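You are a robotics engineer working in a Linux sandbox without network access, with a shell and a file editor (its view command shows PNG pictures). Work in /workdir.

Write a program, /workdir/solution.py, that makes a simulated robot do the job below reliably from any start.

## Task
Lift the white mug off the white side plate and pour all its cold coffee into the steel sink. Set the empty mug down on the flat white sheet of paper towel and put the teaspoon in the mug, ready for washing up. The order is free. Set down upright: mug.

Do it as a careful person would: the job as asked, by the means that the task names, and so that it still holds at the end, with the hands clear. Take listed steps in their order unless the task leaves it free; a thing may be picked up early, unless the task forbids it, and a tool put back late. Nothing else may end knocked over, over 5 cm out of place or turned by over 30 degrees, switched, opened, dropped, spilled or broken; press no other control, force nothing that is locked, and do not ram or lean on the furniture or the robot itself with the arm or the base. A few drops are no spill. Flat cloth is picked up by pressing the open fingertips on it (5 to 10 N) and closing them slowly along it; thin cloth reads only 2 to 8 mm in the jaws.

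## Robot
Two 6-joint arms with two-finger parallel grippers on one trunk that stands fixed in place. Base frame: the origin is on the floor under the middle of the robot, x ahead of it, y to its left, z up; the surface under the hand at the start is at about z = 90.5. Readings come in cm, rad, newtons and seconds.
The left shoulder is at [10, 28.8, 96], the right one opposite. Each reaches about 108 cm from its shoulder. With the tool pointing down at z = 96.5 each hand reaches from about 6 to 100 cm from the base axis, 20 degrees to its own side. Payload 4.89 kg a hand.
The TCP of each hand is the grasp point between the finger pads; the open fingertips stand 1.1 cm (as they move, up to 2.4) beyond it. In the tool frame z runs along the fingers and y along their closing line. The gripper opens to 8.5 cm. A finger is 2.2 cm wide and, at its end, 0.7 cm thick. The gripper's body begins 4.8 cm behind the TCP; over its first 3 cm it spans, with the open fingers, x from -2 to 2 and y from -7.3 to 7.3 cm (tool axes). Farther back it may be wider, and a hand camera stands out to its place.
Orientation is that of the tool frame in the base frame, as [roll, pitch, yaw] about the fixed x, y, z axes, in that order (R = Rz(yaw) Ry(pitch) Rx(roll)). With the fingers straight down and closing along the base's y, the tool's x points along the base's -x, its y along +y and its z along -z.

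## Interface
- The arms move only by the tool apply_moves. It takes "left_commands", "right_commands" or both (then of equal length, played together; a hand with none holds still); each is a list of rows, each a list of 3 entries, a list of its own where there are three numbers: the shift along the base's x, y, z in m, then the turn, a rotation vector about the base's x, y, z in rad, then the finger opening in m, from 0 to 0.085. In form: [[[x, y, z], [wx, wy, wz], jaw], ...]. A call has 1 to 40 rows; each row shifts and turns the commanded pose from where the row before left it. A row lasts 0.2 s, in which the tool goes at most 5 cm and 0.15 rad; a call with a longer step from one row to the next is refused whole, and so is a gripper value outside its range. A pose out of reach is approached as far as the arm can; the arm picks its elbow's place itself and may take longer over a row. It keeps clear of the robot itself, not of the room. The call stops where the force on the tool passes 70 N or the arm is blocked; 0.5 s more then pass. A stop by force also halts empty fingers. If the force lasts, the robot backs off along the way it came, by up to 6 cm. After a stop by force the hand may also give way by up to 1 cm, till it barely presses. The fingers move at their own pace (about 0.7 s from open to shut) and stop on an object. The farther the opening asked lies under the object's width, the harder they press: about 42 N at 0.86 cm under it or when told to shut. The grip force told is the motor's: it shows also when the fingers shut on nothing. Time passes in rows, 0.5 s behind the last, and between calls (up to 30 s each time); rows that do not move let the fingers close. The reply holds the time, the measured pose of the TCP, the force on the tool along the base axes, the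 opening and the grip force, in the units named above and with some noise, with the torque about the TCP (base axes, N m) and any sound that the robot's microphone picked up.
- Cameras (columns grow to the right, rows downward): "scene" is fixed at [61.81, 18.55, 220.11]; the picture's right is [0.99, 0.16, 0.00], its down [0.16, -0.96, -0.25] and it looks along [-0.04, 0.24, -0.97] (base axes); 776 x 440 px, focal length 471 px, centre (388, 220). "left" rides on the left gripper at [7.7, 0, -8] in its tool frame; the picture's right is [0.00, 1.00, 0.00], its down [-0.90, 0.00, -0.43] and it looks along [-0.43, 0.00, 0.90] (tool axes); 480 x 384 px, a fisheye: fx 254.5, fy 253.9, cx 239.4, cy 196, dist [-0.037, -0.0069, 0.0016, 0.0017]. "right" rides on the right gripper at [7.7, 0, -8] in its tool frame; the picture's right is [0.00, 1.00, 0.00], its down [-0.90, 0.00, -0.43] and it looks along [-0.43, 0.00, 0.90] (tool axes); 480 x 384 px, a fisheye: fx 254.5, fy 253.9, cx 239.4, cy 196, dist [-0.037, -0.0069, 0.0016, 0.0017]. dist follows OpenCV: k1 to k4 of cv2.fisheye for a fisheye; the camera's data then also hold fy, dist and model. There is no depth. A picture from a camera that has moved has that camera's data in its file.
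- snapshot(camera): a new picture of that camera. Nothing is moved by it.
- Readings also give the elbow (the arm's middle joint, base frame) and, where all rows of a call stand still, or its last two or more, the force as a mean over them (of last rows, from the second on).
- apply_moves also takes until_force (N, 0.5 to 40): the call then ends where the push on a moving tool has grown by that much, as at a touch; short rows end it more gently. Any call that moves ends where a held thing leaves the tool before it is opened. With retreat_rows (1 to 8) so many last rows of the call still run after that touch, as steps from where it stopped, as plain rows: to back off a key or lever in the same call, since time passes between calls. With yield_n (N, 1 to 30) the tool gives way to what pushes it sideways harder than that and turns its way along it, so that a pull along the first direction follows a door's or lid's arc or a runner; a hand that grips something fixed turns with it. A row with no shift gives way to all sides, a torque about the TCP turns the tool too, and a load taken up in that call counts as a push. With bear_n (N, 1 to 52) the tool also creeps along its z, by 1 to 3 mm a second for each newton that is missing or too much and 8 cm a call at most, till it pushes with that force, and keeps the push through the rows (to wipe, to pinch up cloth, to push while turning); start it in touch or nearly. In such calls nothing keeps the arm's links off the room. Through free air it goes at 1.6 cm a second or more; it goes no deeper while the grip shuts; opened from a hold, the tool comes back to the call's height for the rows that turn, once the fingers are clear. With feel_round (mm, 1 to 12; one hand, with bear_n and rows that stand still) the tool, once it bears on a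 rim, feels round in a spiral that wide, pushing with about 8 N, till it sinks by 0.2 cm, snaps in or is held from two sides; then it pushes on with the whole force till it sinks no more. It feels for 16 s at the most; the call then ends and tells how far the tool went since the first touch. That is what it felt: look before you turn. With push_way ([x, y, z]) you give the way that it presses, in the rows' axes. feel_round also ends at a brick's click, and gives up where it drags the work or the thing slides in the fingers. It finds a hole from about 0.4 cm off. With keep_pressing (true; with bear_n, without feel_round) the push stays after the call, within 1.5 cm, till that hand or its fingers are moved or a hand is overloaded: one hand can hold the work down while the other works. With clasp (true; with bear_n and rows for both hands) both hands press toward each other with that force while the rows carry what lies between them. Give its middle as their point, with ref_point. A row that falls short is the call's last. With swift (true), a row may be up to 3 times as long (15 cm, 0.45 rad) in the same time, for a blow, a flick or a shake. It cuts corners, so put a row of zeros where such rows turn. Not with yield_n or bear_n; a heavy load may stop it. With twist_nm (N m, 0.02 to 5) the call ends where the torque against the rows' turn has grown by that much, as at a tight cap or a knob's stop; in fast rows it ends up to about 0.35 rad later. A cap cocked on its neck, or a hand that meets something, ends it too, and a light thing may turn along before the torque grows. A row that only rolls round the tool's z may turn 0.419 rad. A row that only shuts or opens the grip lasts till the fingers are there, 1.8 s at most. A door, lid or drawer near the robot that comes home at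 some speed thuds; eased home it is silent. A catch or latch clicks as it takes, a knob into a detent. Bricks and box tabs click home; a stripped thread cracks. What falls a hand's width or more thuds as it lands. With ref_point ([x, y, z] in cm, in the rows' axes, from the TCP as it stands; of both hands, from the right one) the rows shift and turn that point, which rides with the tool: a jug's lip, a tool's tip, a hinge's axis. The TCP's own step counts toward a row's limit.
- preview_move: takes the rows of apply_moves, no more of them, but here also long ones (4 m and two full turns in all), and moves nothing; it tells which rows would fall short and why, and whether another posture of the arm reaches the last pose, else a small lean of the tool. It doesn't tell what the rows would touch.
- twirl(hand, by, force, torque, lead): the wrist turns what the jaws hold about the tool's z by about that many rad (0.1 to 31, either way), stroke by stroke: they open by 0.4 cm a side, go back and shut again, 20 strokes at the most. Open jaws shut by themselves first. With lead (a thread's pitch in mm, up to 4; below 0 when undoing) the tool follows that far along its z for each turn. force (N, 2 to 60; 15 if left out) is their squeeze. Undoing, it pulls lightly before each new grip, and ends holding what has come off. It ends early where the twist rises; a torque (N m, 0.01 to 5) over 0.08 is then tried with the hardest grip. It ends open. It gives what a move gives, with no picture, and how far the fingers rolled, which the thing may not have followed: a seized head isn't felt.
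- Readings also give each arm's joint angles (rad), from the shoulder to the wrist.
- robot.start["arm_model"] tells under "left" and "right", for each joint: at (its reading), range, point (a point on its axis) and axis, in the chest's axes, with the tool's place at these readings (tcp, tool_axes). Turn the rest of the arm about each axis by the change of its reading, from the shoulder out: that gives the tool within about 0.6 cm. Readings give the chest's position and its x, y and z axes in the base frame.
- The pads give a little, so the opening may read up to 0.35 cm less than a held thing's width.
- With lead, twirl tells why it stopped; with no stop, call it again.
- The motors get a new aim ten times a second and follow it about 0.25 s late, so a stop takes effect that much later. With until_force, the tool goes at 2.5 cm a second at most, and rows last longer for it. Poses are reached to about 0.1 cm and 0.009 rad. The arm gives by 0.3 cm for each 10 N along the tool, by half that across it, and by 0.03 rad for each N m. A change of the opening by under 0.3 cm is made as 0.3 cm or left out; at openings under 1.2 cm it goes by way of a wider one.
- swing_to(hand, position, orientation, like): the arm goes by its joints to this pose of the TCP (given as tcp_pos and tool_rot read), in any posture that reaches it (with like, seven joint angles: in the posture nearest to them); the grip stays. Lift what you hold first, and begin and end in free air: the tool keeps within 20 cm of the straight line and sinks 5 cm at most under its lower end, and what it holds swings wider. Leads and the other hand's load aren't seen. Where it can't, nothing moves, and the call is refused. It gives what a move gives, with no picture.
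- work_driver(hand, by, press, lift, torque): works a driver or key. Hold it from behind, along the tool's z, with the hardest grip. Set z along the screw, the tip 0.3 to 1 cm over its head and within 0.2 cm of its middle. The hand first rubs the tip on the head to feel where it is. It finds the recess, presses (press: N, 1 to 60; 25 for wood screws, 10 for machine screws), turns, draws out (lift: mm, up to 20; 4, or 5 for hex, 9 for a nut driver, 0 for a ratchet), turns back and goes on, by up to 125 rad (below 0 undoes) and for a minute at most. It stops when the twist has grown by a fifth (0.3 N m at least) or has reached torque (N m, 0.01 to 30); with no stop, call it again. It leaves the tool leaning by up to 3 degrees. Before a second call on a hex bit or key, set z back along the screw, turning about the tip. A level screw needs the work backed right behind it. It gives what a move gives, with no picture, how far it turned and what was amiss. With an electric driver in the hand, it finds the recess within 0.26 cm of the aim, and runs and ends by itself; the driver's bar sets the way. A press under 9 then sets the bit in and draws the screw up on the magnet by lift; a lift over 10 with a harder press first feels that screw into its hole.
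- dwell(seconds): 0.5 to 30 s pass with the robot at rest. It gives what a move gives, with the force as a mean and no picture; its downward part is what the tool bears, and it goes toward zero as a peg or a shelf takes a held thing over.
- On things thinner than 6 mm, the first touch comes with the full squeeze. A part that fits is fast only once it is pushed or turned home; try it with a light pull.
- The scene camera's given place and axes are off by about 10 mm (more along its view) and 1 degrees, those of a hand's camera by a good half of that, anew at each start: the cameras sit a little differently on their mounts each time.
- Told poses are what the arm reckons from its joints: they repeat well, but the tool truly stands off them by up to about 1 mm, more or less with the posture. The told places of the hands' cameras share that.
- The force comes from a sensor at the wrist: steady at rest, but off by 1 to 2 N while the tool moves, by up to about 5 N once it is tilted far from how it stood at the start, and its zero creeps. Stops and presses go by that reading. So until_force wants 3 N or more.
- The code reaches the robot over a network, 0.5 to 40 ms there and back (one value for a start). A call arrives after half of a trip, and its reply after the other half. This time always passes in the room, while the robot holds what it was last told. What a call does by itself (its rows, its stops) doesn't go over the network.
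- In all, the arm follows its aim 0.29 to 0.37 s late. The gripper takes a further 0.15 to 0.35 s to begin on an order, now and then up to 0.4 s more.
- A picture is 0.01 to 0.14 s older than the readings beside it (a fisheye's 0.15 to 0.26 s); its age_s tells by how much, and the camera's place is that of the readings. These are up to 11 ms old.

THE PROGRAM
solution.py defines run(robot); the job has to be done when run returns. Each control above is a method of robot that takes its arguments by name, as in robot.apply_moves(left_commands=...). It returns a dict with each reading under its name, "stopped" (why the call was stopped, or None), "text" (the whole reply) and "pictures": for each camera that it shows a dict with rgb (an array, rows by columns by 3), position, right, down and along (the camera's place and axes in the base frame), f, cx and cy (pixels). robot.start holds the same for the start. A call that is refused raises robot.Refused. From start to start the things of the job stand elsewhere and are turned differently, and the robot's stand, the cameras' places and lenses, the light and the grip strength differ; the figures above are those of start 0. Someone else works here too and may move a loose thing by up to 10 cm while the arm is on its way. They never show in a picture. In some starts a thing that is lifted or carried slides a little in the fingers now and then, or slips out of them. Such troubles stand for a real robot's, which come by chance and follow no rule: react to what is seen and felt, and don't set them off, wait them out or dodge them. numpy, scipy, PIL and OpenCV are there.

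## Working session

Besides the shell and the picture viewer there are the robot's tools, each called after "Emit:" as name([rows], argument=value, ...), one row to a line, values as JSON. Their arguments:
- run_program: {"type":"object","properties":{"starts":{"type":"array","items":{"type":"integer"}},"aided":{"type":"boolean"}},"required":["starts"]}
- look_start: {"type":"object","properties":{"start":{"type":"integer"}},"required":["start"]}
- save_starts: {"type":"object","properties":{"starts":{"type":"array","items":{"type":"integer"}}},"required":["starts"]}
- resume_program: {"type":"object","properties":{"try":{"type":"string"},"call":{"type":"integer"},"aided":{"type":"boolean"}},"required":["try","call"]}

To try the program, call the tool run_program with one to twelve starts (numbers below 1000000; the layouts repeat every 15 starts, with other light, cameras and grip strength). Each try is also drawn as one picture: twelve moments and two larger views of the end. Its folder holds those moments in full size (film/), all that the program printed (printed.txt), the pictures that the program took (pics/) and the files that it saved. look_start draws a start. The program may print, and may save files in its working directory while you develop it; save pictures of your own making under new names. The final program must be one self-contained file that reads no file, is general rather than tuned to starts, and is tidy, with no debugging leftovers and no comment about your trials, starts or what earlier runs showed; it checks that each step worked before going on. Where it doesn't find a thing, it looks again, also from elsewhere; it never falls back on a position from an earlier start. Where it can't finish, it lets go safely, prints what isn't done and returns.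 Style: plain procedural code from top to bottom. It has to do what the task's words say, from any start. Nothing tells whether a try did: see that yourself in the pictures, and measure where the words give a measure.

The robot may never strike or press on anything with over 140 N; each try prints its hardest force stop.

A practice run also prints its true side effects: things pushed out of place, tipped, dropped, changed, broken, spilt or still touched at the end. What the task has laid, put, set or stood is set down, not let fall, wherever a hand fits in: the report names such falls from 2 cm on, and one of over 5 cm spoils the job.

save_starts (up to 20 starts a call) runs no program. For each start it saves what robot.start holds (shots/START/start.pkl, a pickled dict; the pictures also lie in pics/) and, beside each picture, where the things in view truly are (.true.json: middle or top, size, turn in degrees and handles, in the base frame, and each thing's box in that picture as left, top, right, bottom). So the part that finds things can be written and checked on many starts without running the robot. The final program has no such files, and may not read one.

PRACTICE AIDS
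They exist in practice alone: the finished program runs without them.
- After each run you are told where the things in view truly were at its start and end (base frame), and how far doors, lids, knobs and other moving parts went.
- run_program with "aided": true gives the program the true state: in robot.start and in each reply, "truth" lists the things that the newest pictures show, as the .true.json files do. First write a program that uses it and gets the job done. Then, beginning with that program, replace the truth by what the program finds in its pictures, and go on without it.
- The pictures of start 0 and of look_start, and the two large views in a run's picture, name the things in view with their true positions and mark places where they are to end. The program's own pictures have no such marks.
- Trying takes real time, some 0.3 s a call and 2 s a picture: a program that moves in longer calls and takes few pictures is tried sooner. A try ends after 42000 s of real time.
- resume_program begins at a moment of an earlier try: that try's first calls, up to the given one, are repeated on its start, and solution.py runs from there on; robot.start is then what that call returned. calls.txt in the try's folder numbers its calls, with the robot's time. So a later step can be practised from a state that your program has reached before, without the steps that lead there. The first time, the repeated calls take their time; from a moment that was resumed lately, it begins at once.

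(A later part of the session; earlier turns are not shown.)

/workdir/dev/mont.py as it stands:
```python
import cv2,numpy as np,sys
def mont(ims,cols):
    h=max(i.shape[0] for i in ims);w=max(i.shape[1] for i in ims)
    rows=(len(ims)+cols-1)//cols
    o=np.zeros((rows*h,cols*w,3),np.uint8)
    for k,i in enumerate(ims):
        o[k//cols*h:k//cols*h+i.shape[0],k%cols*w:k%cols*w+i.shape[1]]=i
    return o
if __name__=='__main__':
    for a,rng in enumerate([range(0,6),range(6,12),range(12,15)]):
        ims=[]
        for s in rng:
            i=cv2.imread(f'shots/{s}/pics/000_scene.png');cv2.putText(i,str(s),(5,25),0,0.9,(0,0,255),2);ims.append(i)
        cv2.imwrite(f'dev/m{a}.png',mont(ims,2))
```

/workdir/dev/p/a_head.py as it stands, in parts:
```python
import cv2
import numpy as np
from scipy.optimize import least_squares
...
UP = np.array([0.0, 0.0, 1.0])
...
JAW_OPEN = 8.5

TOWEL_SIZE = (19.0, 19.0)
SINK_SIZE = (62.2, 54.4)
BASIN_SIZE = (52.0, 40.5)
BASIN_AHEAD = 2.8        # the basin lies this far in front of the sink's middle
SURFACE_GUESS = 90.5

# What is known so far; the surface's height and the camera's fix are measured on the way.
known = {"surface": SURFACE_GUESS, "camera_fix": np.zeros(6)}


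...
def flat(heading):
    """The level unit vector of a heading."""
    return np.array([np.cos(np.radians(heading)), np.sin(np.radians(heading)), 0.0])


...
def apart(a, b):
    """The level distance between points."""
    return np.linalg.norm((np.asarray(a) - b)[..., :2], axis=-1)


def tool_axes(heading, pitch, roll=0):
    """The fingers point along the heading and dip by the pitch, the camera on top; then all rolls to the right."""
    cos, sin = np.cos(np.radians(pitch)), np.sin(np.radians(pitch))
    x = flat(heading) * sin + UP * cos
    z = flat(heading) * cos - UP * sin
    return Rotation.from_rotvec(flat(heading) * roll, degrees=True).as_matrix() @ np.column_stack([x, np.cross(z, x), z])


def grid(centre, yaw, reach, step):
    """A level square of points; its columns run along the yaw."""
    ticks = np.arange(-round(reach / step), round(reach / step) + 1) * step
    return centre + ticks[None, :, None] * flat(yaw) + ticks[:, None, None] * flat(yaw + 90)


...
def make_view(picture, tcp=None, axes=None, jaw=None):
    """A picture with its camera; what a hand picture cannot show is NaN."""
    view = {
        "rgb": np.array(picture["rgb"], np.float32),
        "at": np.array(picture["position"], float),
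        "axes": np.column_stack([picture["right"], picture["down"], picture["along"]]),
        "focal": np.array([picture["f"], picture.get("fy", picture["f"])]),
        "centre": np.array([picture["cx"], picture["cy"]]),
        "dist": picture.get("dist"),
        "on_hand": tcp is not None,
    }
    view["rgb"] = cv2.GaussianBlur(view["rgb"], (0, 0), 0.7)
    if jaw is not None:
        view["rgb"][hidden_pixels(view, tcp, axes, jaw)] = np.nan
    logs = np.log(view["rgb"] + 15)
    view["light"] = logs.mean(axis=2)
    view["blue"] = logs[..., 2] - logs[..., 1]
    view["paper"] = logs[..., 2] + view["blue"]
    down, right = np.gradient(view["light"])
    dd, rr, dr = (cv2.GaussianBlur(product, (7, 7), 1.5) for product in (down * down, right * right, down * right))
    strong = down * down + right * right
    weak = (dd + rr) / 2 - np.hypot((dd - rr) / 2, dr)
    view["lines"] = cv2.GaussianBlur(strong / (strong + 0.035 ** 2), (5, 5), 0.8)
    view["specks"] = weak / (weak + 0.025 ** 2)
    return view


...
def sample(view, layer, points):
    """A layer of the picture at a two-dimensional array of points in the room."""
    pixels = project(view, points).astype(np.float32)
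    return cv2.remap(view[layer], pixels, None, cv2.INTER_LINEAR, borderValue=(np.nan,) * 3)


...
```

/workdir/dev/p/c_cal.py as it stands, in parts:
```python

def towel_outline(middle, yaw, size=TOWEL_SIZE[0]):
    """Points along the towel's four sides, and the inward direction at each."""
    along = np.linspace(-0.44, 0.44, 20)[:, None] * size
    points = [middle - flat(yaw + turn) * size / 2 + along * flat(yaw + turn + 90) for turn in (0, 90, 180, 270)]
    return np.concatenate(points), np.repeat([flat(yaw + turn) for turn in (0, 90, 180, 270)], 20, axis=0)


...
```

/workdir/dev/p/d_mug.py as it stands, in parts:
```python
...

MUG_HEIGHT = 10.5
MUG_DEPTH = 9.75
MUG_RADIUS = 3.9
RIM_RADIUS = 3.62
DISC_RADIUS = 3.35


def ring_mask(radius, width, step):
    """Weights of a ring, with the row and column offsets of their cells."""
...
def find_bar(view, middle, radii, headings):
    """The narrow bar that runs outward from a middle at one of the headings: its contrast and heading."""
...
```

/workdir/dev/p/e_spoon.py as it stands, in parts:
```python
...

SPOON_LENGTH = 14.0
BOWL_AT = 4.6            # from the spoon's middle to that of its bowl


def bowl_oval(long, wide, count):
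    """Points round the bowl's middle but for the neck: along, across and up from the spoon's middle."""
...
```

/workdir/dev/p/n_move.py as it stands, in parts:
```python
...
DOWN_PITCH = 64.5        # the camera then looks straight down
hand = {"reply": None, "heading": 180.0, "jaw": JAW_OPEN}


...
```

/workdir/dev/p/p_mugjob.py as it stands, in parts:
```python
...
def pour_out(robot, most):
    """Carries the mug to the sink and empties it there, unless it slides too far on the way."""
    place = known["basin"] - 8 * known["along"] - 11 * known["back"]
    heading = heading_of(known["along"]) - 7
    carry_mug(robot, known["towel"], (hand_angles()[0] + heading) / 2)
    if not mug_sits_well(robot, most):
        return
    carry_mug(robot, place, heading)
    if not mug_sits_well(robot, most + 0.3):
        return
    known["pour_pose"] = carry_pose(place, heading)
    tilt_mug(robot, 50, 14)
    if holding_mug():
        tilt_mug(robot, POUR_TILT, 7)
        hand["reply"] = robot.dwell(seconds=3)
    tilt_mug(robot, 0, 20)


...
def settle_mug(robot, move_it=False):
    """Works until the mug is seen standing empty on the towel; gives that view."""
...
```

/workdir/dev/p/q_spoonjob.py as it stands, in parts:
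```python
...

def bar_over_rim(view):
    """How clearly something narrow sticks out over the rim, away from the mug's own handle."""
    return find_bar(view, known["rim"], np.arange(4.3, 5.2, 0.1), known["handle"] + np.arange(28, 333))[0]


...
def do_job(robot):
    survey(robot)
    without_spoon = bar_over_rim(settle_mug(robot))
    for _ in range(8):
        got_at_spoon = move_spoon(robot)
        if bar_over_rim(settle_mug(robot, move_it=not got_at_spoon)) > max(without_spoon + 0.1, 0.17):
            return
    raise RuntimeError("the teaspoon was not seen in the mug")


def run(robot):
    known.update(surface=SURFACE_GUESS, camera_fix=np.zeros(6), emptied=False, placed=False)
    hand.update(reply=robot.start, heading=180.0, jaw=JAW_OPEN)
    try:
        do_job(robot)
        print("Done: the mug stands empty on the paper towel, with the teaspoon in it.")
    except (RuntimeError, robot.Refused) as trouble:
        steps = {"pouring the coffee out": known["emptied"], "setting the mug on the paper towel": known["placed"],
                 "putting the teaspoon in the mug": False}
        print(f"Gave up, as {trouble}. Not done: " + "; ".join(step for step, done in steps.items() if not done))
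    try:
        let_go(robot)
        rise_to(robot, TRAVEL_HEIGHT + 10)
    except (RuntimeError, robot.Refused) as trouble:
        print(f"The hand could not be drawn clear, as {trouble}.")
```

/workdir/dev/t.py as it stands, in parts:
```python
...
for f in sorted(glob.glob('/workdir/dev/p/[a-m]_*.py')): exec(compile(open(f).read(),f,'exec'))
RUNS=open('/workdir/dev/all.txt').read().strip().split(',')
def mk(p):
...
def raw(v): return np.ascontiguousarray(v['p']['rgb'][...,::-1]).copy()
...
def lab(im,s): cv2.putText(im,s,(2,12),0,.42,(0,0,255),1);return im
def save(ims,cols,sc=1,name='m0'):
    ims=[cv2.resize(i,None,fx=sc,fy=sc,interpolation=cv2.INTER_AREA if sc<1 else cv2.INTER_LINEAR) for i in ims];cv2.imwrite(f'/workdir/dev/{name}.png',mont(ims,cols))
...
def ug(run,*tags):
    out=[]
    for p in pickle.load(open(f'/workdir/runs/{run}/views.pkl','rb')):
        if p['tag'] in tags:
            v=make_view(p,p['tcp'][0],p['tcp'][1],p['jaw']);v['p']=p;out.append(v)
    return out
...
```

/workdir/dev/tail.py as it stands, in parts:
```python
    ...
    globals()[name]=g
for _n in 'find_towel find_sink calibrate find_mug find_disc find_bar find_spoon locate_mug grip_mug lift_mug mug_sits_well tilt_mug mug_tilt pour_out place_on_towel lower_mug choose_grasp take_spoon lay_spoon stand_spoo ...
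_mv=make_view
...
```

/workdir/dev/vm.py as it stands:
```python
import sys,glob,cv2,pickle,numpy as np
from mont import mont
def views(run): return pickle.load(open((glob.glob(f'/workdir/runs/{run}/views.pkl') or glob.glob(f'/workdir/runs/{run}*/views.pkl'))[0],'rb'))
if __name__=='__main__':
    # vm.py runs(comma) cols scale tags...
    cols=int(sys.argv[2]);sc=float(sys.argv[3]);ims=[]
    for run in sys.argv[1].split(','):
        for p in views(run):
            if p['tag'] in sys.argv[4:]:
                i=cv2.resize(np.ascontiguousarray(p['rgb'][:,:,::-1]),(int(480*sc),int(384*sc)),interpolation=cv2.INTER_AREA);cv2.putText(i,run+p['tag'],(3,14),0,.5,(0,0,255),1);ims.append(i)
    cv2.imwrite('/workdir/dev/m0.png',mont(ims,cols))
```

View /workdir/runs/019_start17/film.png

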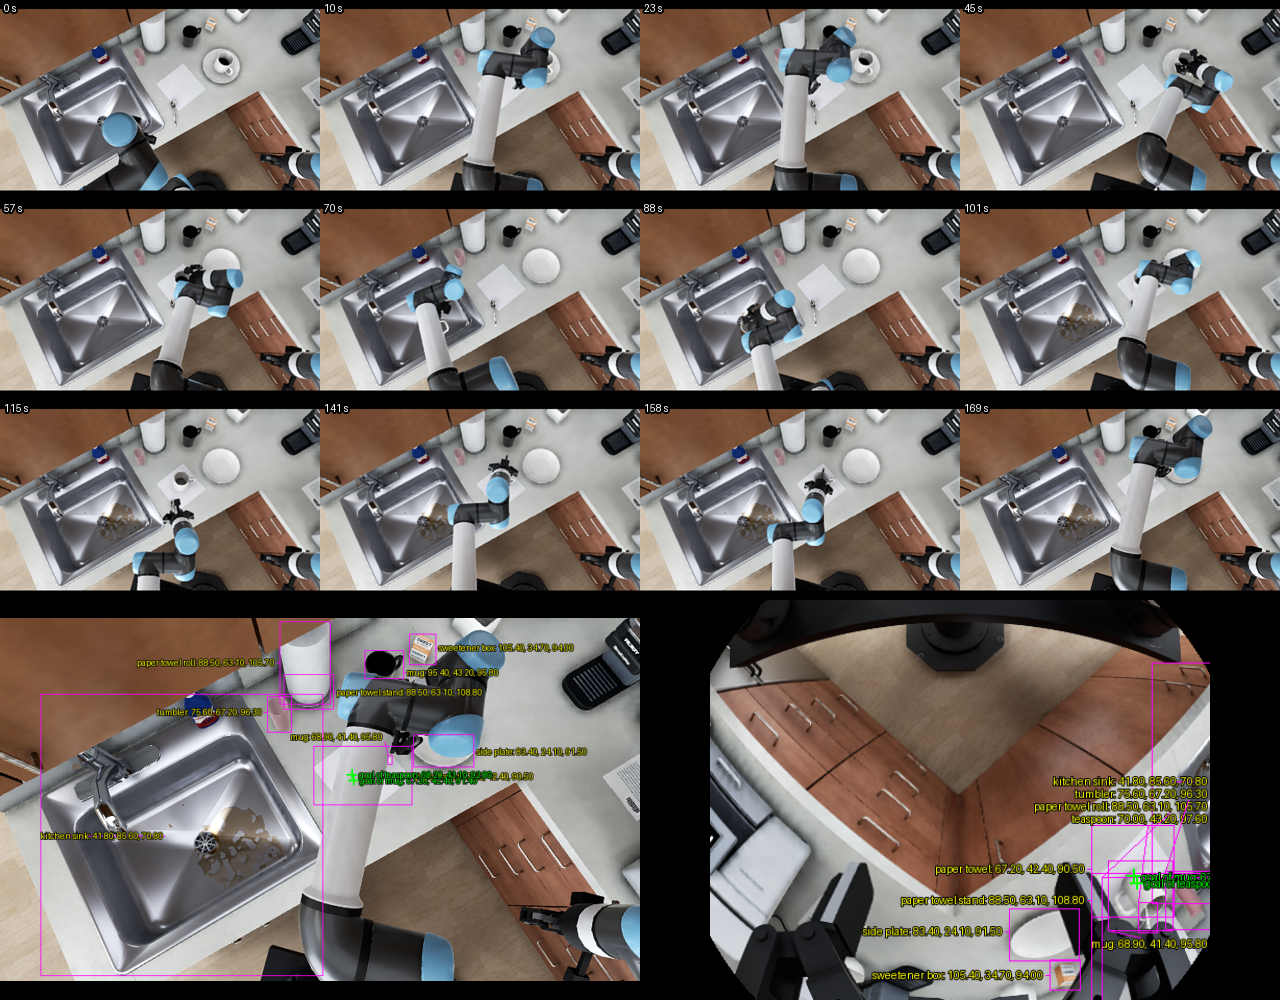

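```bash
cd /workdir/dev && python - <<'EOF'
import re
def sub(f,a,b,n=1):
    s=open(f).read();assert s.count(a)>=1,(f,a);open(f,'w').write(s.replace(a,b) if n==0 else s.replace(a,b,n))
sub('p/a_head.py','import cv2\n','''"""Pours the white mug out into the sink, sets it on the paper towel and stands the teaspoon in it.

The left hand does the job and its camera does most of the looking. Lengths are in cm and angles in degrees.
A hand pose is (point, heading, pitch), with a roll for pouring; see tool_axes.
"""
import cv2
''')
sub('p/a_head.py','''TOWEL_SIZE = (19.0, 19.0)
SINK_SIZE = (62.2, 54.4)
BASIN_SIZE = (52.0, 40.5)
BASIN_AHEAD = 2.8        # the basin lies this far in front of the sink's middle
SURFACE_GUESS = 90.5

# What is known so far; the surface's height and the camera's fix are measured on the way.
known = {"surface": SURFACE_GUESS, "camera_fix": np.zeros(6)}
''','''SURFACE_GUESS = 90.5     # the counter's height, until it is measured
TOWEL_SIZE = (19.0, 19.0)
SINK_SIZE = (62.2, 54.4)
BASIN_SIZE = (52.0, 40.5)
BASIN_AHEAD = 2.8        # the basin lies this far in front of the sink's middle
MUG_HEIGHT = 10.5
MUG_DEPTH = 9.75
MUG_RADIUS = 3.9
RIM_RADIUS = 3.62        # where the rim meets the inner wall
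DISC_RADIUS = 3.35       # of the coffee's surface and of the mug's bottom
SPOON_LENGTH = 14.0
BOWL_AT = 4.6            # from the spoon's middle to that of its bowl

known = {}               # what has been measured and done so far
hand = {}                # the last reply, and the heading and opening last asked for
''')
sub('p/a_head.py','''    return Rotation.from_rotvec(flat(heading) * roll, degrees=True).as_matrix() @ np.column_stack([x, np.cross(z, x), z])
''','''    rolled = Rotation.from_rotvec(flat(heading) * roll, degrees=True).as_matrix()
    return rolled @ np.column_stack([x, np.cross(z, x), z])
''')
sub('p/a_head.py','''    """A picture with its camera; what a hand picture cannot show is NaN."""''','''    """A picture with its camera and the layers to search in; what a hand picture cannot show is NaN."""''')
sub('p/c_cal.py','def towel_outline','# ---------------------------------------------------------------- measuring by edges\n\ndef towel_outline')
sub('p/d_mug.py','''MUG_HEIGHT = 10.5
MUG_DEPTH = 9.75
MUG_RADIUS = 3.9
RIM_RADIUS = 3.62
DISC_RADIUS = 3.35


''','')
sub('p/e_spoon.py','''SPOON_LENGTH = 14.0
BOWL_AT = 4.6            # from the spoon's middle to that of its bowl


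''','')
sub('p/n_move.py','''hand = {"reply": None, "heading": 180.0, "jaw": JAW_OPEN}
''','')
sub('p/p_mugjob.py','dwell(seconds=3)','dwell(seconds=4)')
sub('p/q_spoonjob.py','''def bar_over_rim(view):
    """How clearly something narrow sticks out over the rim, away from the mug's own handle."""
    return find_bar(view, known["rim"], np.arange(4.3, 5.2, 0.1), known["handle"] + np.arange(28, 333))[0]
''','''def signs_of_spoon(view):
    """Grows when a bowl shows against the mug's smooth bottom and something narrow sticks out over its rim."""
    rim = known["rim"]
    bottom = grid(rim - (MUG_DEPTH - 0.75) * UP, 0, 2.4, 0.1)
    bowl = np.nanmean(sample(view, "specks", bottom)[apart(bottom, rim) < 2.4])
    bar = find_bar(view, rim, np.arange(4.3, 5.2, 0.1), known["handle"] + np.arange(28, 333))[0]
    return bowl + bar / 2
''')
sub('p/q_spoonjob.py','without_spoon = bar_over_rim(','without_spoon = signs_of_spoon(')
sub('p/q_spoonjob.py','if bar_over_rim(settle_mug(robot, move_it=not got_at_spoon)) > max(without_spoon + 0.1, 0.17):','if signs_of_spoon(settle_mug(robot, move_it=not got_at_spoon)) > without_spoon + 0.13:')
sub('p/q_spoonjob.py','''    known.update(surface=SURFACE_GUESS''','''    known.clear()
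    known.update(surface=SURFACE_GUESS''')
sub('tail.py','stand_spoon_in_mug set_jaw','stand_spoon_in_mug set_jaw signs_of_spoon')
sub('t.py',"RUNS=open","known.update(surface=90.5,camera_fix=np.zeros(6))\nRUNS=open")
EOF
bash build.sh dev; awk 'length>120' ../solution.py | head -3 | cut -c1-80; cp ../solution.py sol_v3.py
```

```text
1022 ../solution.py
        R=hand['reply'];_LOG.append(f"{R['time_s']:6.1f} p{len(_VIEWS)-1:<2} "+'
for _n in 'find_towel find_sink calibrate find_mug find_disc find_bar find_spoon
    _VIEWS.append(dict(picture,tag='p%d'%len(_VIEWS),tcp=(tcp,axes),jaw=jaw,widt
```

Emit:
run_program(starts=[26,27,28,29,30,31,32,33])

```text
start 26: the program ran to its end; ended at 163 s after 88 calls; force stops 0; side effects: none; picture: runs/020_start26/film.png
truly, at the start (base frame, cm): mug middle [85.7, 19.2, 96.4], turned -135.0 degrees; kitchen sink middle [45.3, 82.1, 70.8], turned -45.0 degrees; paper towel middle [70.7, 38.9, 90.5], its own corners [[68.8, 52.2, 90.5], [57.4, 37.0, 90.5], [72.6, 25.6, 90.5], [84.0, 40.8, 90.5]], 100% lying open; teaspoon middle [55.5, 28.2, 91.2], turned 167.0 degrees; copier copy key middle [41.0, -48.1, 110.2], slid to -0.0 (shut 0.0, open 0.2); copier scan key middle [37.9, -51.3, 110.2], slid to -0.0 (shut 0.0, open 0.2); copier clean key middle [40.2, -47.3, 107.0], slid to -0.0 (shut 0.0, open 0.2); copier stop key middle [37.0, -50.5, 107.0], slid to -0.0 (shut 0.0, open 0.2); copier lid middle [61.5, -56.4, 116.4], turned to -0.0 degrees (shut 0.0, open 43.0); copier ink door middle [30.9, -57.6, 100.9], turned to 0.0 degrees (shut 0.0, open 105.0); copier middle [57.2, -58.6, 101.9], turned -135.0 degrees; ink cartridge middle [35.7, -62.6, 100.3], turned -135.0 degrees; copier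 paper drawer middle [53.5, -54.9, 93.3], slid to 0.0 (shut 0.0, open 28.0); paper stack middle [56.6, -58.0, 92.9], turned -135.0 degrees
truly, at the end (base frame, cm): mug middle [71.4, 37.4, 95.8], turned -69.0 degrees; kitchen sink middle [45.3, 82.1, 70.8], turned -45.0 degrees; paper towel middle [70.7, 38.9, 90.5], its own corners [[68.8, 52.2, 90.5], [57.4, 37.0, 90.5], [72.6, 25.6, 90.5], [84.0, 40.8, 90.5]], 100% lying open; teaspoon middle [72.6, 39.1, 97.7], turned -179.0 degrees; copier copy key middle [41.0, -48.1, 110.2], slid to -0.0 (shut 0.0, open 0.2); copier scan key middle [37.9, -51.3, 110.2], slid to -0.0 (shut 0.0, open 0.2); copier clean key middle [40.2, -47.3, 107.0], slid to -0.0 (shut 0.0, open 0.2); copier stop key middle [37.0, -50.5, 107.0], slid to -0.0 (shut 0.0, open 0.2); copier lid middle [61.5, -56.4, 116.4], turned to -0.0 degrees (shut 0.0, open 43.0); copier ink door middle [30.9, -57.6, 100.9], turned to 0.0 degrees (shut 0.0, open 105.0); copier middle [57.2, -58.6, 101.9], turned -135.0 degrees; ink cartridge middle [35.7, -62.6, 100.3], turned -135.0 degrees; copier paper drawer middle [53.5, -54.9, 93.3], slid to 0.0 (shut 0.0, open 28.0); paper towel roll middle [92.1, 59.6, 105.7], turned -135.0 degrees; paper towel stand middle [92.1, 59.6, 108.8], turned -135.0 degrees; side plate middle [87.0, 20.5, 91.5], turned -135.0 degrees
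truly, parts that move: copier copy key slides from 0 (shut) to 2 (open) mm: -0 at the start, -0 to -0 on the way, -0 at the end; copier scan key slides from 0 (shut) to 2 (open) mm: -0 at the start, -0 to -0 on the way, -0 at the end; copier clean key slides from 0 (shut) to 2 (open) mm: -0 at the start, -0 to -0 on the way, -0 at the end; copier stop key slides from 0 (shut) to 2 (open) mm: -0 at the start, -0 to -0 on the way, -0 at the end; copier lid turns from 0 (shut) to 43 (open) degrees: -0 at the start, -0 to -0 on the way, -0 at the end; copier ink door turns from 0 (shut) to 105 (open) degrees: 0 at the start, 0 to 0 on the way, 0 at the end; copier paper drawer slides from 0 (shut) to 280 (open) mm: 0 at the start, 0 to 0 on the way, 0 at the end; kitchen sink faucet lever turns from 0 (shut) to 28 (open) degrees: -0 at the start, -0 to -0 on the way, -0 at the end
Done: the mug stands empty on the paper towel, with the teaspoon in it.
pictures 22 grips 1 spoon takes 1

start 27: the program ran to its end; ended at 171 s after 88 calls; force stops 0; side effects: none; picture: runs/020_start27/film.png
truly, at the start (base frame, cm): mug middle [85.7, 19.2, 96.4], turned -135.0 degrees; kitchen sink middle [45.3, 82.1, 70.8], turned -45.0 degrees; paper towel middle [70.7, 38.9, 90.5], its own corners [[68.8, 52.2, 90.5], [57.4, 37.0, 90.5], [72.6, 25.6, 90.5], [84.0, 40.8, 90.5]], 100% lying open; teaspoon middle [55.9, 38.9, 91.2], turned 40.0 degrees; copier copy key middle [41.0, -48.1, 110.2], slid to -0.0 (shut 0.0, open 0.2); copier scan key middle [37.9, -51.3, 110.2], slid to -0.0 (shut 0.0, open 0.2); copier clean key middle [40.2, -47.3, 107.0], slid to -0.0 (shut 0.0, open 0.2); copier stop key middle [37.0, -50.5, 107.0], slid to -0.0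 (shut 0.0, open 0.2); copier lid middle [61.5, -56.4, 116.4], turned to -0.0 degrees (shut 0.0, open 43.0); copier ink door middle [30.9, -57.6, 100.9], turned to 0.0 degrees (shut 0.0, open 105.0); copier middle [57.2, -58.6, 101.9], turned -135.0 degrees; ink cartridge middle [35.7, -62.6, 100.3], turned -135.0 degrees; copier paper drawer middle [53.5, -54.9, 93.3], slid to 0.0 (shut 0.0, open 28.0); paper stack middle [56.6, -58.0, 92.9], turned -135.0 degrees
truly, at the end (base frame, cm): mug middle [71.5, 37.1, 95.8], turned -67.0 degrees; kitchen sink middle [45.3, 82.1, 70.8], turned -45.0 degrees; paper towel middle [70.7, 38.9, 90.5], its own corners [[68.8, 52.2, 90.5], [57.4, 37.0, 90.5], [72.6, 25.6, 90.5], [84.0, 40.8, 90.5]], 100% lying open; teaspoon middle [72.3, 38.9, 97.6], turned 178.0 degrees; copier copy key middle [41.0, -48.1, 110.2], slid to -0.0 (shut 0.0, open 0.2); copier scan key middle [37.9, -51.3, 110.2], slid to -0.0 (shut 0.0, open 0.2); copier clean key middle [40.2, -47.3, 107.0], slid to -0.0 (shut 0.0, open 0.2); copier stop key middle [37.0, -50.5, 107.0], slid to -0.0 (shut 0.0, open 0.2); copier lid middle [61.5, -56.4, 116.4], turned to -0.0 degrees (shut 0.0, open 43.0); copier ink door middle [30.9, -57.6, 100.9], turned to 0.0 degrees (shut 0.0, open 105.0); copier middle [57.2, -58.6, 101.9], turned -135.0 degrees; ink cartridge middle [35.7, -62.6, 100.3], turned -135.0 degrees; copier paper drawer middle [53.5, -54.9, 93.3], slid to 0.0 (shut 0.0, open 28.0); paper towel roll middle [92.1, 59.6, 105.7], turned -135.0 degrees; side plate middle [87.0, 20.5, 91.5], turned -135.0 degrees; paper towel stand middle [92.1, 59.6, 108.8], turned -135.0 degrees
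truly, parts that move: copier copy key slides from 0 (shut) to 2 (open) mm: -0 at the start, -0 to -0 on the way, -0 at the end; copier scan key slides from 0 (shut) to 2 (open) mm: -0 at the start, -0 to -0 on the way, -0 at the end; copier clean key slides from 0 (shut) to 2 (open) mm: -0 at the start, -0 to -0 on the way, -0 at the end; copier stop key slides from 0 (shut) to 2 (open) mm: -0 at the start, -0 to -0 on the way, -0 at the end; copier lid turns from 0 (shut) to 43 (open) degrees: -0 at the start, -0 to -0 on the way, -0 at the end; copier ink door turns from 0 (shut) to 105 (open) degrees: 0 at the start, 0 to 0 on the way, 0 at the end; copier paper drawer slides from 0 (shut) to 280 (open) mm: 0 at the start, 0 to 0 on the way, 0 at the end; kitchen sink faucet lever turns from 0 (shut) to 28 (open) degrees: -0 at the start, -0 to -0 on the way, -0 at the end
Done: the mug stands empty on the paper towel, with the teaspoon in it.
pictures 22 grips 1 spoon takes 1

start 28: the program ran to its end; ended at 183 s after 92 calls; force stops 0; side effects: none; picture: runs/020_start28/film.png
truly, at the start (base frame, cm): mug middle [85.7, 19.2, 96.4], turned -135.0 degrees; kitchen sink middle [45.3, 82.1, 70.8], turned -45.0 degrees; paper towel middle [70.7, 38.9, 90.5], its own corners [[68.8, 52.2, 90.5], [57.4, 37.0, 90.5], [72.6, 25.6, 90.5], [84.0, 40.8, 90.5]], 100% lying open; teaspoon middle [50.3, 34.9, 91.2], turned -38.0 degrees; copier copy key middle [41.0, -48.1, 110.2], slid to -0.0 (shut 0.0, open 0.2); copier scan key middle [37.9, -51.3, 110.2], slid to -0.0 (shut 0.0, open 0.2); copier clean key middle [40.2, -47.3, 107.0], slid to -0.0 (shut 0.0, open 0.2); copier stop key middle [37.0, -50.5, 107.0], slid to -0.0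 (shut 0.0, open 0.2); copier lid middle [61.5, -56.4, 116.4], turned to -0.0 degrees (shut 0.0, open 43.0); copier ink door middle [30.9, -57.6, 100.9], turned to 0.0 degrees (shut 0.0, open 105.0); copier middle [57.2, -58.6, 101.9], turned -135.0 degrees; ink cartridge middle [35.7, -62.6, 100.3], turned -135.0 degrees; copier paper drawer middle [53.5, -54.9, 93.3], slid to 0.0 (shut 0.0, open 28.0); paper stack middle [56.6, -58.0, 92.9], turned -135.0 degrees
truly, at the end (base frame, cm): mug middle [71.5, 37.1, 95.8], turned -70.0 degrees; kitchen sink middle [45.3, 82.1, 70.8], turned -45.0 degrees; paper towel middle [70.7, 38.9, 90.5], its own corners [[68.9, 52.2, 90.5], [57.4, 37.0, 90.5], [72.6, 25.6, 90.5], [84.0, 40.7, 90.5]], 100% lying open; teaspoon middle [72.5, 38.8, 97.6], turned 178.0 degrees; copier copy key middle [41.0, -48.1, 110.2], slid to -0.0 (shut 0.0, open 0.2); copier scan key middle [37.9, -51.3, 110.2], slid to -0.0 (shut 0.0, open 0.2); copier clean key middle [40.2, -47.3, 107.0], slid to -0.0 (shut 0.0, open 0.2); copier stop key middle [37.0, -50.5, 107.0], slid to -0.0 (shut 0.0, open 0.2); copier lid middle [61.5, -56.4, 116.4], turned to -0.0 degrees (shut 0.0, open 43.0); copier ink door middle [30.9, -57.6, 100.9], turned to 0.0 degrees (shut 0.0, open 105.0); copier middle [57.2, -58.6, 101.9], turned -135.0 degrees; ink cartridge middle [35.7, -62.6, 100.3], turned -135.0 degrees; copier paper drawer middle [53.5, -54.9, 93.3], slid to 0.0 (shut 0.0, open 28.0); paper towel roll middle [92.1, 59.6, 105.7], turned -135.0 degrees; side plate middle [87.0, 20.5, 91.5], turned -135.0 degrees; paper towel stand middle [92.1, 59.6, 108.8], turned -135.0 degrees
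truly, parts that move: copier copy key slides from 0 (shut) to 2 (open) mm: -0 at the start, -0 to -0 on the way, -0 at the end; copier scan key slides from 0 (shut) to 2 (open) mm: -0 at the start, -0 to -0 on the way, -0 at the end; copier clean key slides from 0 (shut) to 2 (open) mm: -0 at the start, -0 to -0 on the way, -0 at the end; copier stop key slides from 0 (shut) to 2 (open) mm: -0 at the start, -0 to -0 on the way, -0 at the end; copier lid turns from 0 (shut) to 43 (open) degrees: -0 at the start, -0 to -0 on the way, -0 at the end; copier ink door turns from 0 (shut) to 105 (open) degrees: 0 at the start, 0 to 0 on the way, 0 at the end; copier paper drawer slides from 0 (shut) to 280 (open) mm: 0 at the start, 0 to 0 on the way, 0 at the end; kitchen sink faucet lever turns from 0 (shut) to 28 (open) degrees: -0 at the start, -0 to -0 on the way, -0 at the end
Done: the mug stands empty on the paper towel, with the teaspoon in it.
pictures 23 grips 1 spoon takes 1

start 29: the program ran to its end; ended at 213 s after 111 calls; force stops 0; side effects: none; picture: runs/020_start29/film.png
truly, at the start (base frame, cm): mug middle [89.2, 15.7, 96.4], turned -135.0 degrees; kitchen sink middle [48.9, 78.6, 70.8], turned -45.0 degrees; paper towel middle [74.2, 35.4, 90.5], its own corners [[72.4, 48.7, 90.5], [60.9, 33.5, 90.5], [76.1, 22.1, 90.5], [87.5, 37.2, 90.5]], 100% lying open; teaspoon middle [61.7, 25.6, 91.2], turned -6.0 degrees
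truly, at the end (base frame, cm): mug middle [74.9, 33.8, 95.8], turned -67.0 degrees; kitchen sink middle [48.9, 78.6, 70.8], turned -45.0 degrees; paper towel middle [74.2, 35.4, 90.5], its own corners [[72.4, 48.7, 90.5], [60.9, 33.5, 90.5], [76.1, 22.1, 90.5], [87.5, 37.2, 90.5]], 100% lying open; teaspoon middle [75.6, 35.5, 97.5], turned -179.0 degrees; paper towel roll middle [95.6, 56.0, 105.7], turned -135.0 degrees; paper towel stand middle [95.6, 56.0, 108.8], turned -135.0 degrees; side plate middle [90.5, 17.0, 91.5], turned -135.0 degrees; mug middle [102.4, 36.2, 95.8], turned -45.0 degrees; tumbler middle [82.7, 60.1, 96.3], turned -135.0 degrees; sweetener box middle [112.4, 27.6, 94.0], turned -105.0 degrees
truly, parts that move: dispenser spigot lever turns from 0 (shut) to 50 (open) degrees: 0 at the start, 0 to 0 on the way, 0 at the end; pod coffee maker lid turns from 0 (shut) to 80 (open) degrees: -0 at the start, -0 to -0 on the way, -0 at the end; kitchen sink faucet lever turns from 0 (shut) to 28 (open) degrees: -0 at the start, -0 to -0 on the way, -0 at the end
Done: the mug stands empty on the paper towel, with the teaspoon in it.
pictures 25 grips 1 spoon takes 2

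start 30: the program ran to its end; ended at 181 s after 91 calls; force stops 0; side effects: none; picture: runs/020_start30/film.png
truly, at the start (base frame, cm): mug middle [85.7, 19.2, 96.4], turned -135.0 degrees; kitchen sink middle [45.3, 82.1, 70.8], turned -45.0 degrees; paper towel middle [70.7, 38.9, 90.5], its own corners [[68.8, 52.2, 90.5], [57.4, 37.0, 90.5], [72.6, 25.6, 90.5], [84.0, 40.8, 90.5]], 100% lying open; teaspoon middle [50.8, 40.7, 91.2], turned 11.0 degrees; copier copy key middle [41.0, -48.1, 110.2], slid to -0.0 (shut 0.0, open 0.2); copier scan key middle [37.9, -51.3, 110.2], slid to -0.0 (shut 0.0, open 0.2); copier clean key middle [40.2, -47.3, 107.0], slid to -0.0 (shut 0.0, open 0.2); copier stop key middle [37.0, -50.5, 107.0], slid to -0.0 (shut 0.0, open 0.2); copier lid middle [61.5, -56.4, 116.4], turned to -0.0 degrees (shut 0.0, open 43.0); copier ink door middle [30.9, -57.6, 100.9], turned to 0.0 degrees (shut 0.0, open 105.0); copier middle [57.2, -58.6, 101.9], turned -135.0 degrees; ink cartridge middle [35.7, -62.6, 100.3], turned -135.0 degrees; copier paper drawer middle [53.5, -54.9, 93.3], slid to 0.0 (shut 0.0, open 28.0); paper stack middle [56.6, -58.0, 92.9], turned -135.0 degrees
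truly, at the end (base frame, cm): mug middle [71.4, 37.2, 95.8], turned -68.0 degrees; kitchen sink middle [45.3, 82.1, 70.8], turned -45.0 degrees; paper towel middle [70.7, 38.9, 90.5], its own corners [[68.8, 52.2, 90.5], [57.4, 37.0, 90.5], [72.6, 25.6, 90.5], [84.0, 40.8, 90.5]], 100% lying open; teaspoon middle [72.3, 39.0, 97.6], turned 179.0 degrees; copier copy key middle [41.0, -48.1, 110.2], slid to -0.0 (shut 0.0, open 0.2); copier scan key middle [37.9, -51.3, 110.2], slid to -0.0 (shut 0.0, open 0.2); copier clean key middle [40.2, -47.3, 107.0], slid to -0.0 (shut 0.0, open 0.2); copier stop key middle [37.0, -50.5, 107.0], slid to -0.0 (shut 0.0, open 0.2); copier lid middle [61.5, -56.4, 116.4], turned to -0.0 degrees (shut 0.0, open 43.0); copier ink door middle [30.9, -57.6, 100.9], turned to 0.0 degrees (shut 0.0, open 105.0); copier middle [57.2, -58.6, 101.9], turned -135.0 degrees; paper towel roll middle [92.1, 59.6, 105.7], turned -135.0 degrees; paper towel stand middle [92.1, 59.6, 108.8], turned -135.0 degrees; side plate middle [87.0, 20.5, 91.5], turned -135.0 degrees; ink cartridge middle [35.7, -62.6, 100.3], turned -135.0 degrees; mug middle [98.9, 39.7, 95.8], turned -45.0 degrees
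truly, parts that move: copier copy key slides from 0 (shut) to 2 (open) mm: -0 at the start, -0 to -0 on the way, -0 at the end; copier scan key slides from 0 (shut) to 2 (open) mm: -0 at the start, -0 to -0 on the way, -0 at the end; copier clean key slides from 0 (shut) to 2 (open) mm: -0 at the start, -0 to -0 on the way, -0 at the end; copier stop key slides from 0 (shut) to 2 (open) mm: -0 at the start, -0 to -0 on the way, -0 at the end; copier lid turns from 0 (shut) to 43 (open) degrees: -0 at the start, -0 to -0 on the way, -0 at the end; copier ink door turns from 0 (shut) to 105 (open) degrees: 0 at the start, 0 to 0 on the way, 0 at the end; copier paper drawer slides from 0 (shut) to 280 (open) mm: 0 at the start, 0 to 0 on the way, 0 at the end; kitchen sink faucet lever turns from 0 (shut) to 28 (open) degrees: -0 at the start, -0 to -0 on the way, -0 at the end
Done: the mug stands empty on the paper towel, with the teaspoon in it.
pictures 22 grips 1 spoon takes 1

start 31: the program ran to its end; ended at 219 s after 115 calls; force stops 0; side effects: none; picture: runs/020_start31/film.png
truly, at the start (base frame, cm): mug middle [85.7, 19.2, 96.4], turned -135.0 degrees; kitchen sink middle [45.3, 82.1, 70.8], turned -45.0 degrees; paper towel middle [70.7, 38.9, 90.5], its own corners [[68.8, 52.2, 90.5], [57.4, 37.0, 90.5], [72.6, 25.6, 90.5], [84.0, 40.8, 90.5]], 100% lying open; teaspoon middle [63.4, 27.9, 91.2], turned -34.0 degrees
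truly, at the end (base frame, cm): mug middle [71.1, 37.6, 95.8], turned -69.0 degrees; kitchen sink middle [45.3, 82.1, 70.8], turned -45.0 degrees; paper towel middle [70.7, 38.9, 90.5], its own corners [[68.8, 52.2, 90.5], [57.4, 37.0, 90.5], [72.6, 25.6, 90.5], [84.0, 40.8, 90.5]], 100% lying open; teaspoon middle [71.8, 39.2, 97.5], turned -157.0 degrees; paper towel roll middle [92.1, 59.5, 105.7], turned -135.0 degrees; paper towel stand middle [92.1, 59.5, 108.8], turned -135.0 degrees; side plate middle [87.0, 20.5, 91.5], turned -135.0 degrees; mug middle [98.9, 39.7, 95.8], turned -45.0 degrees; tumbler middle [79.2, 63.6, 96.3], turned -135.0 degrees; sweetener box middle [108.9, 31.1, 94.0], turned -105.0 degrees
truly, parts that move: kitchen sink faucet lever turns from 0 (shut) to 28 (open) degrees: -0 at the start, -0 to -0 on the way, -0 at the end
Done: the mug stands empty on the paper towel, with the teaspoon in it.
pictures 27 grips 1 spoon takes 2

start 32: the program ran to its end; ended at 172 s after 93 calls; force stops 0; side effects: none; picture: runs/020_start32/film.png
truly, at the start (base frame, cm): mug middle [82.1, 22.7, 96.4], turned -135.0 degrees; kitchen sink middle [41.8, 85.6, 70.8], turned -45.0 degrees; paper towel middle [67.2, 42.4, 90.5], its own corners [[65.3, 55.7, 90.5], [53.9, 40.6, 90.5], [69.0, 29.1, 90.5], [80.5, 44.3, 90.5]], 100% lying open; teaspoon middle [52.3, 42.6, 91.2], turned 21.0 degrees; copier copy key middle [37.5, -44.6, 110.2], slid to -0.0 (shut 0.0, open 0.2); copier scan key middle [34.3, -47.7, 110.2], slid to -0.0 (shut 0.0, open 0.2); copier clean key middle [36.7, -43.7, 107.0], slid to -0.0 (shut 0.0, open 0.2); copier stop key middle [33.5, -46.9, 107.0], slid to -0.0 (shut 0.0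, open 0.2); copier ink door middle [27.3, -54.1, 100.9], turned to 0.0 degrees (shut 0.0, open 105.0); ink cartridge middle [32.2, -59.0, 100.3], turned -135.0 degrees; copier lid middle [58.0, -52.9, 116.4], turned to -0.0 degrees (shut 0.0, open 43.0); copier middle [53.6, -55.0, 101.9], turned -135.0 degrees; copier paper drawer middle [50.0, -51.4, 93.3], slid to 0.0 (shut 0.0, open 28.0); paper stack middle [53.0, -54.4, 92.9], turned -135.0 degrees
truly, at the end (base frame, cm): mug middle [69.0, 41.0, 95.8], turned -68.0 degrees; kitchen sink middle [41.8, 85.6, 70.8], turned -45.0 degrees; paper towel middle [67.2, 42.4, 90.5], its own corners [[65.3, 55.7, 90.5], [53.9, 40.6, 90.5], [69.0, 29.1, 90.5], [80.5, 44.3, 90.5]], 100% lying open; teaspoon middle [69.9, 42.7, 97.6], turned 179.0 degrees; copier copy key middle [37.5, -44.6, 110.2], slid to -0.0 (shut 0.0, open 0.2); copier scan key middle [34.3, -47.7, 110.2], slid to -0.0 (shut 0.0, open 0.2); copier clean key middle [36.7, -43.7, 107.0], slid to -0.0 (shut 0.0, open 0.2); copier stop key middle [33.5, -46.9, 107.0], slid to -0.0 (shut 0.0, open 0.2); copier ink door middle [27.3, -54.1, 100.9], turned to 0.0 degrees (shut 0.0, open 105.0); ink cartridge middle [32.2, -59.0, 100.3], turned -135.0 degrees; copier lid middle [58.0, -52.9, 116.4], turned to -0.0 degrees (shut 0.0, open 43.0); paper towel roll middle [88.5, 63.1, 105.7], turned -135.0 degrees; paper towel stand middle [88.5, 63.1, 108.8], turned -135.0 degrees; side plate middle [83.4, 24.1, 91.5], turned -135.0 degrees; mug middle [95.4, 43.2, 95.8], turned -45.0 degrees; copier middle [53.6, -55.0, 101.9], turned -135.0 degrees
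truly, parts that move: copier copy key slides from 0 (shut) to 2 (open) mm: -0 at the start, -0 to -0 on the way, -0 at the end; copier scan key slides from 0 (shut) to 2 (open) mm: -0 at the start, -0 to -0 on the way, -0 at the end; copier clean key slides from 0 (shut) to 2 (open) mm: -0 at the start, -0 to -0 on the way, -0 at the end; copier stop key slides from 0 (shut) to 2 (open) mm: -0 at the start, -0 to -0 on the way, -0 at the end; copier ink door turns from 0 (shut) to 105 (open) degrees: 0 at the start, 0 to 0 on the way, 0 at the end; copier lid turns from 0 (shut) to 43 (open) degrees: -0 at the start, -0 to -0 on the way, -0 at the end; copier paper drawer slides from 0 (shut) to 280 (open) mm: 0 at the start, 0 to 0 on the way, 0 at the end; kitchen sink faucet lever turns from 0 (shut) to 28 (open) degrees: -0 at the start, -0 to -0 on the way, -0 at the end
Done: the mug stands empty on the paper towel, with the teaspoon in it.
pictures 23 grips 1 spoon takes 1

start 33: the program ran to its end; ended at 165 s after 91 calls; force stops 0; side effects: none; picture: runs/020_start33/film.png
truly, at the start (base frame, cm): mug middle [85.7, 19.2, 96.4], turned -135.0 degrees; kitchen sink middle [45.3, 82.1, 70.8], turned -45.0 degrees; paper towel middle [70.7, 38.9, 90.5], its own corners [[68.8, 52.2, 90.5], [57.4, 37.0, 90.5], [72.6, 25.6, 90.5], [84.0, 40.8, 90.5]], 100% lying open; teaspoon middle [56.4, 42.7, 91.2], turned 154.0 degrees; copier copy key middle [41.0, -48.1, 110.2], slid to -0.0 (shut 0.0, open 0.2); copier scan key middle [37.8, -51.3, 110.2], slid to -0.0 (shut 0.0, open 0.2); copier clean key middle [40.2, -47.3, 107.0], slid to -0.0 (shut 0.0, open 0.2); copier stop key middle [37.0, -50.5, 107.0], slid to -0.0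 (shut 0.0, open 0.2); copier lid middle [61.5, -56.5, 116.4], turned to -0.0 degrees (shut 0.0, open 43.0); copier middle [57.2, -58.6, 101.9], turned -135.0 degrees; copier ink door middle [30.9, -57.6, 100.9], turned to 0.0 degrees (shut 0.0, open 105.0); ink cartridge middle [35.7, -62.6, 100.3], turned -135.0 degrees; copier paper drawer middle [53.5, -54.9, 93.3], slid to 0.0 (shut 0.0, open 28.0); paper stack middle [56.6, -58.0, 92.9], turned -135.0 degrees
truly, at the end (base frame, cm): mug middle [75.5, 37.3, 95.8], turned -69.0 degrees; kitchen sink middle [45.3, 82.1, 70.8], turned -45.0 degrees; paper towel middle [70.7, 38.9, 90.5], its own corners [[68.8, 52.2, 90.5], [57.4, 37.0, 90.5], [72.6, 25.6, 90.5], [84.0, 40.8, 90.5]], 100% lying open; teaspoon middle [76.3, 39.0, 97.5], turned 180.0 degrees; copier copy key middle [41.0, -48.1, 110.2], slid to -0.0 (shut 0.0, open 0.2); copier scan key middle [37.8, -51.3, 110.2], slid to -0.0 (shut 0.0, open 0.2); copier clean key middle [40.2, -47.3, 107.0], slid to -0.0 (shut 0.0, open 0.2); copier stop key middle [37.0, -50.5, 107.0], slid to -0.0 (shut 0.0, open 0.2); copier lid middle [61.5, -56.5, 116.4], turned to -0.0 degrees (shut 0.0, open 43.0); paper towel roll middle [92.1, 59.5, 105.7], turned -135.0 degrees; mug middle [98.9, 39.7, 95.8], turned -45.0 degrees; paper towel stand middle [92.1, 59.5, 108.8], turned -135.0 degrees; side plate middle [87.0, 20.5, 91.5], turned -135.0 degrees; copier middle [57.2, -58.6, 101.9], turned -135.0 degrees; copier ink door middle [30.9, -57.6, 100.9], turned to 0.0 degrees (shut 0.0, open 105.0); ink cartridge middle [35.7, -62.6, 100.3], turned -135.0 degrees
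truly, parts that move: copier copy key slides from 0 (shut) to 2 (open) mm: -0 at the start, -0 to -0 on the way, -0 at the end; copier scan key slides from 0 (shut) to 2 (open) mm: -0 at the start, -0 to -0 on the way, -0 at the end; copier clean key slides from 0 (shut) to 2 (open) mm: -0 at the start, -0 to -0 on the way, -0 at the end; copier stop key slides from 0 (shut) to 2 (open) mm: -0 at the start, -0 to -0 on the way, -0 at the end; copier lid turns from 0 (shut) to 43 (open) degrees: -0 at the start, -0 to -0 on the way, -0 at the end; copier ink door turns from 0 (shut) to 105 (open) degrees: 0 at the start, 0 to 0 on the way, 0 at the end; copier paper drawer slides from 0 (shut) to 280 (open) mm: 0 at the start, 0 to 0 on the way, 0 at the end; kitchen sink faucet lever turns from 0 (shut) to 28 (open) degrees: -0 at the start, -0 to -0 on the way, -0 at the end
Done: the mug stands empty on the paper towel, with the teaspoon in it.
pictures 23 grips 1 spoon takes 1
```

```bash
cd /workdir; for s in 29 31; do echo == $s; grep -n -E "take_spoon|STOP|choose_grasp|lay_spoon|signs|set_jaw" runs/020_start$s/log.txt | cut -c1-170; done; for s in 26 27 28 29 30 31 32 33; do echo $s $(grep -E "signs_of" runs/020_start$s/log.txt | awk '{print $NF}') sink $(grep find_sink runs/020_start$s/log.txt | awk '{print $5}'|tr -d '(') towel $(grep find_towel runs/020_start$s/log.txt | awk '{print $5}'|tr -d '(') cal $(grep calibrate runs/020_start$s/log.txt | awk '{print $NF}'); done
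cd dev; cat > s3.py <<'EOF'
exec(open('t.py').read())
ims=[]
for r in sys.argv[1:]:
    L=[l.split()[1] for l in open(f'/workdir/runs/{r}/log.txt') if 'signs_of' in l]
    for v in ug(r,L[0],L[-1]):
        im=raw(v)[112:292,150:330];ims.append(lab(im,r[4:]+v['p']['tag']))
save(ims,8,1)
EOF
python s3.py $(cd ../runs; ls -d 020_*)
```

```text
== 29
22:  46.0 p8   set_jaw -> None   tcp [90.38, 16.83, 98.92] w 7.78 g 32.0 F [-1.0, 0.0, -0.3]
42:  99.3     STOP stopped in row 19 (left hand): the force on the tool changed [74.29, 35.24, 98.34] []
43: 100.7 p13  set_jaw -> None   tcp [74.29, 35.24, 98.34] w 8.53 g 0.1 F [0.4, 2.0, -0.5]
51: 107.2 p14 signs_of_spoon -> 0.17
53: 110.4 p15 choose_grasp -> 354.00
55: 128.0     STOP  [58.85, 25.92, 100.44] ['left hand out of reach, approached as far as the arm can: row 7 (row 7: joint 6 at its end']
56: 129.8 p16 take_spoon -> False   tcp [58.85, 25.94, 107.51] w 3.02 g 0.1 F [-0.7, 0.2, -0.1]
63: 142.7 p17 signs_of_spoon -> 0.20
65: 145.9 p18 choose_grasp -> 351.50
68: 169.5     STOP stopped in row 9 (left hand): the force on the tool changed  [59.04, 25.81, 93.11] []
69: 172.4 p20  set_jaw -> None   tcp [59.03, 25.81, 93.22] w 0.76 g 31.7 F [-1.0, -0.3, 0.2]
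70: 176.4 p20 take_spoon -> True   tcp [59.01, 25.82, 107.36] w 0.76 g 32.1 F [-0.6, -0.4, -0.2]
73: 197.6     STOP stopped in row 14 (left hand): the force on the tool changed [74.37, 35.48, 100.74] []
74: 200.1 p23  set_jaw -> None   tcp [74.37, 35.48, 100.77] w 2.02 g 0.0 F [-0.5, 0.0, 0.7]
82: 211.0 p24 signs_of_spoon -> 0.66
== 31
22:  45.0 p8   set_jaw -> None   tcp [86.78, 20.38, 99.01] w 7.75 g 30.7 F [-0.9, -1.4, 1.2]
42:  97.9     STOP stopped in row 15 (left hand): the force on the tool changed [70.61, 38.77, 99.81] []
43:  99.5 p13  set_jaw -> None   tcp [70.61, 38.77, 99.8] w 8.52 g 0.0 F [-0.8, -0.6, -1.7]
51: 105.8 p14 signs_of_spoon -> 0.18
53: 108.8 p15 choose_grasp -> 326.50
56: 131.5     STOP stopped in row 9 (left hand): the force on the tool changed  [60.98, 29.24, 93.06] []
57: 134.4 p17  set_jaw -> None   tcp [60.96, 29.23, 93.18] w 0.76 g 30.3 F [-0.2, 0.5, 2.0]
58: 137.5     STOP stopped in row 5 (left hand): the held thing left the tool;  [60.9, 29.21, 102.39] []
59: 137.5 p17 take_spoon -> False   tcp [60.9, 29.21, 102.39] w 0.0 g 22.2 F [-0.9, 0.6, 1.1]
66: 149.4 p18 signs_of_spoon -> 0.18
69: 154.5 p20 choose_grasp -> 322.75
72: 177.2     STOP stopped in row 9 (left hand): the force on the tool changed  [59.3, 30.06, 93.07] []
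73: 179.9 p22  set_jaw -> None   tcp [59.31, 30.05, 93.18] w 0.72 g 30.5 F [-0.4, 0.5, 1.5]
74: 183.9 p22 take_spoon -> True   tcp [59.31, 30.03, 107.37] w 0.72 g 30.5 F [-0.4, 0.8, 1.1]
77: 203.5     STOP stopped in row 15 (left hand): the force on the tool changed [70.61, 39.4, 100.62] []
78: 206.0 p25  set_jaw -> None   tcp [70.62, 39.4, 100.66] w 1.99 g 0.2 F [-1.2, 0.1, 1.9]
86: 217.3 p26 signs_of_spoon -> 0.60
26 0.19 0.57 sink 0.19 0.32 towel 0.98 0.99 0.99 0.99 0.99 0.72 0.70 cal 0.94)
27 0.28 0.70 sink 0.29 0.28 towel 0.97 0.97 0.95 0.94 0.94 0.85 0.82 cal 0.95)
28 0.19 0.57 sink 0.32 0.32 towel 0.98 0.98 0.94 0.94 0.96 0.83 0.78 cal 0.94)
29 0.17 0.20 0.66 sink 0.39 0.38 towel 0.96 0.98 0.94 0.95 0.97 0.82 0.83 0.78 cal 0.97)
30 0.27 0.69 sink 0.22 0.25 towel 0.99 0.98 0.98 0.98 0.98 0.73 0.68 cal 0.95)
31 0.18 0.18 0.60 sink 0.27 0.24 towel 0.98 0.98 0.98 0.98 0.98 0.73 0.75 0.73 cal 0.96)
32 0.14 0.58 sink 0.32 0.30 towel 0.77 0.89 0.89 0.89 0.89 0.75 0.78 cal 0.91)
33 0.20 0.57 sink 0.37 0.34 towel 0.95 0.93 0.95 0.95 0.90 0.89 0.91 cal 0.95)
```

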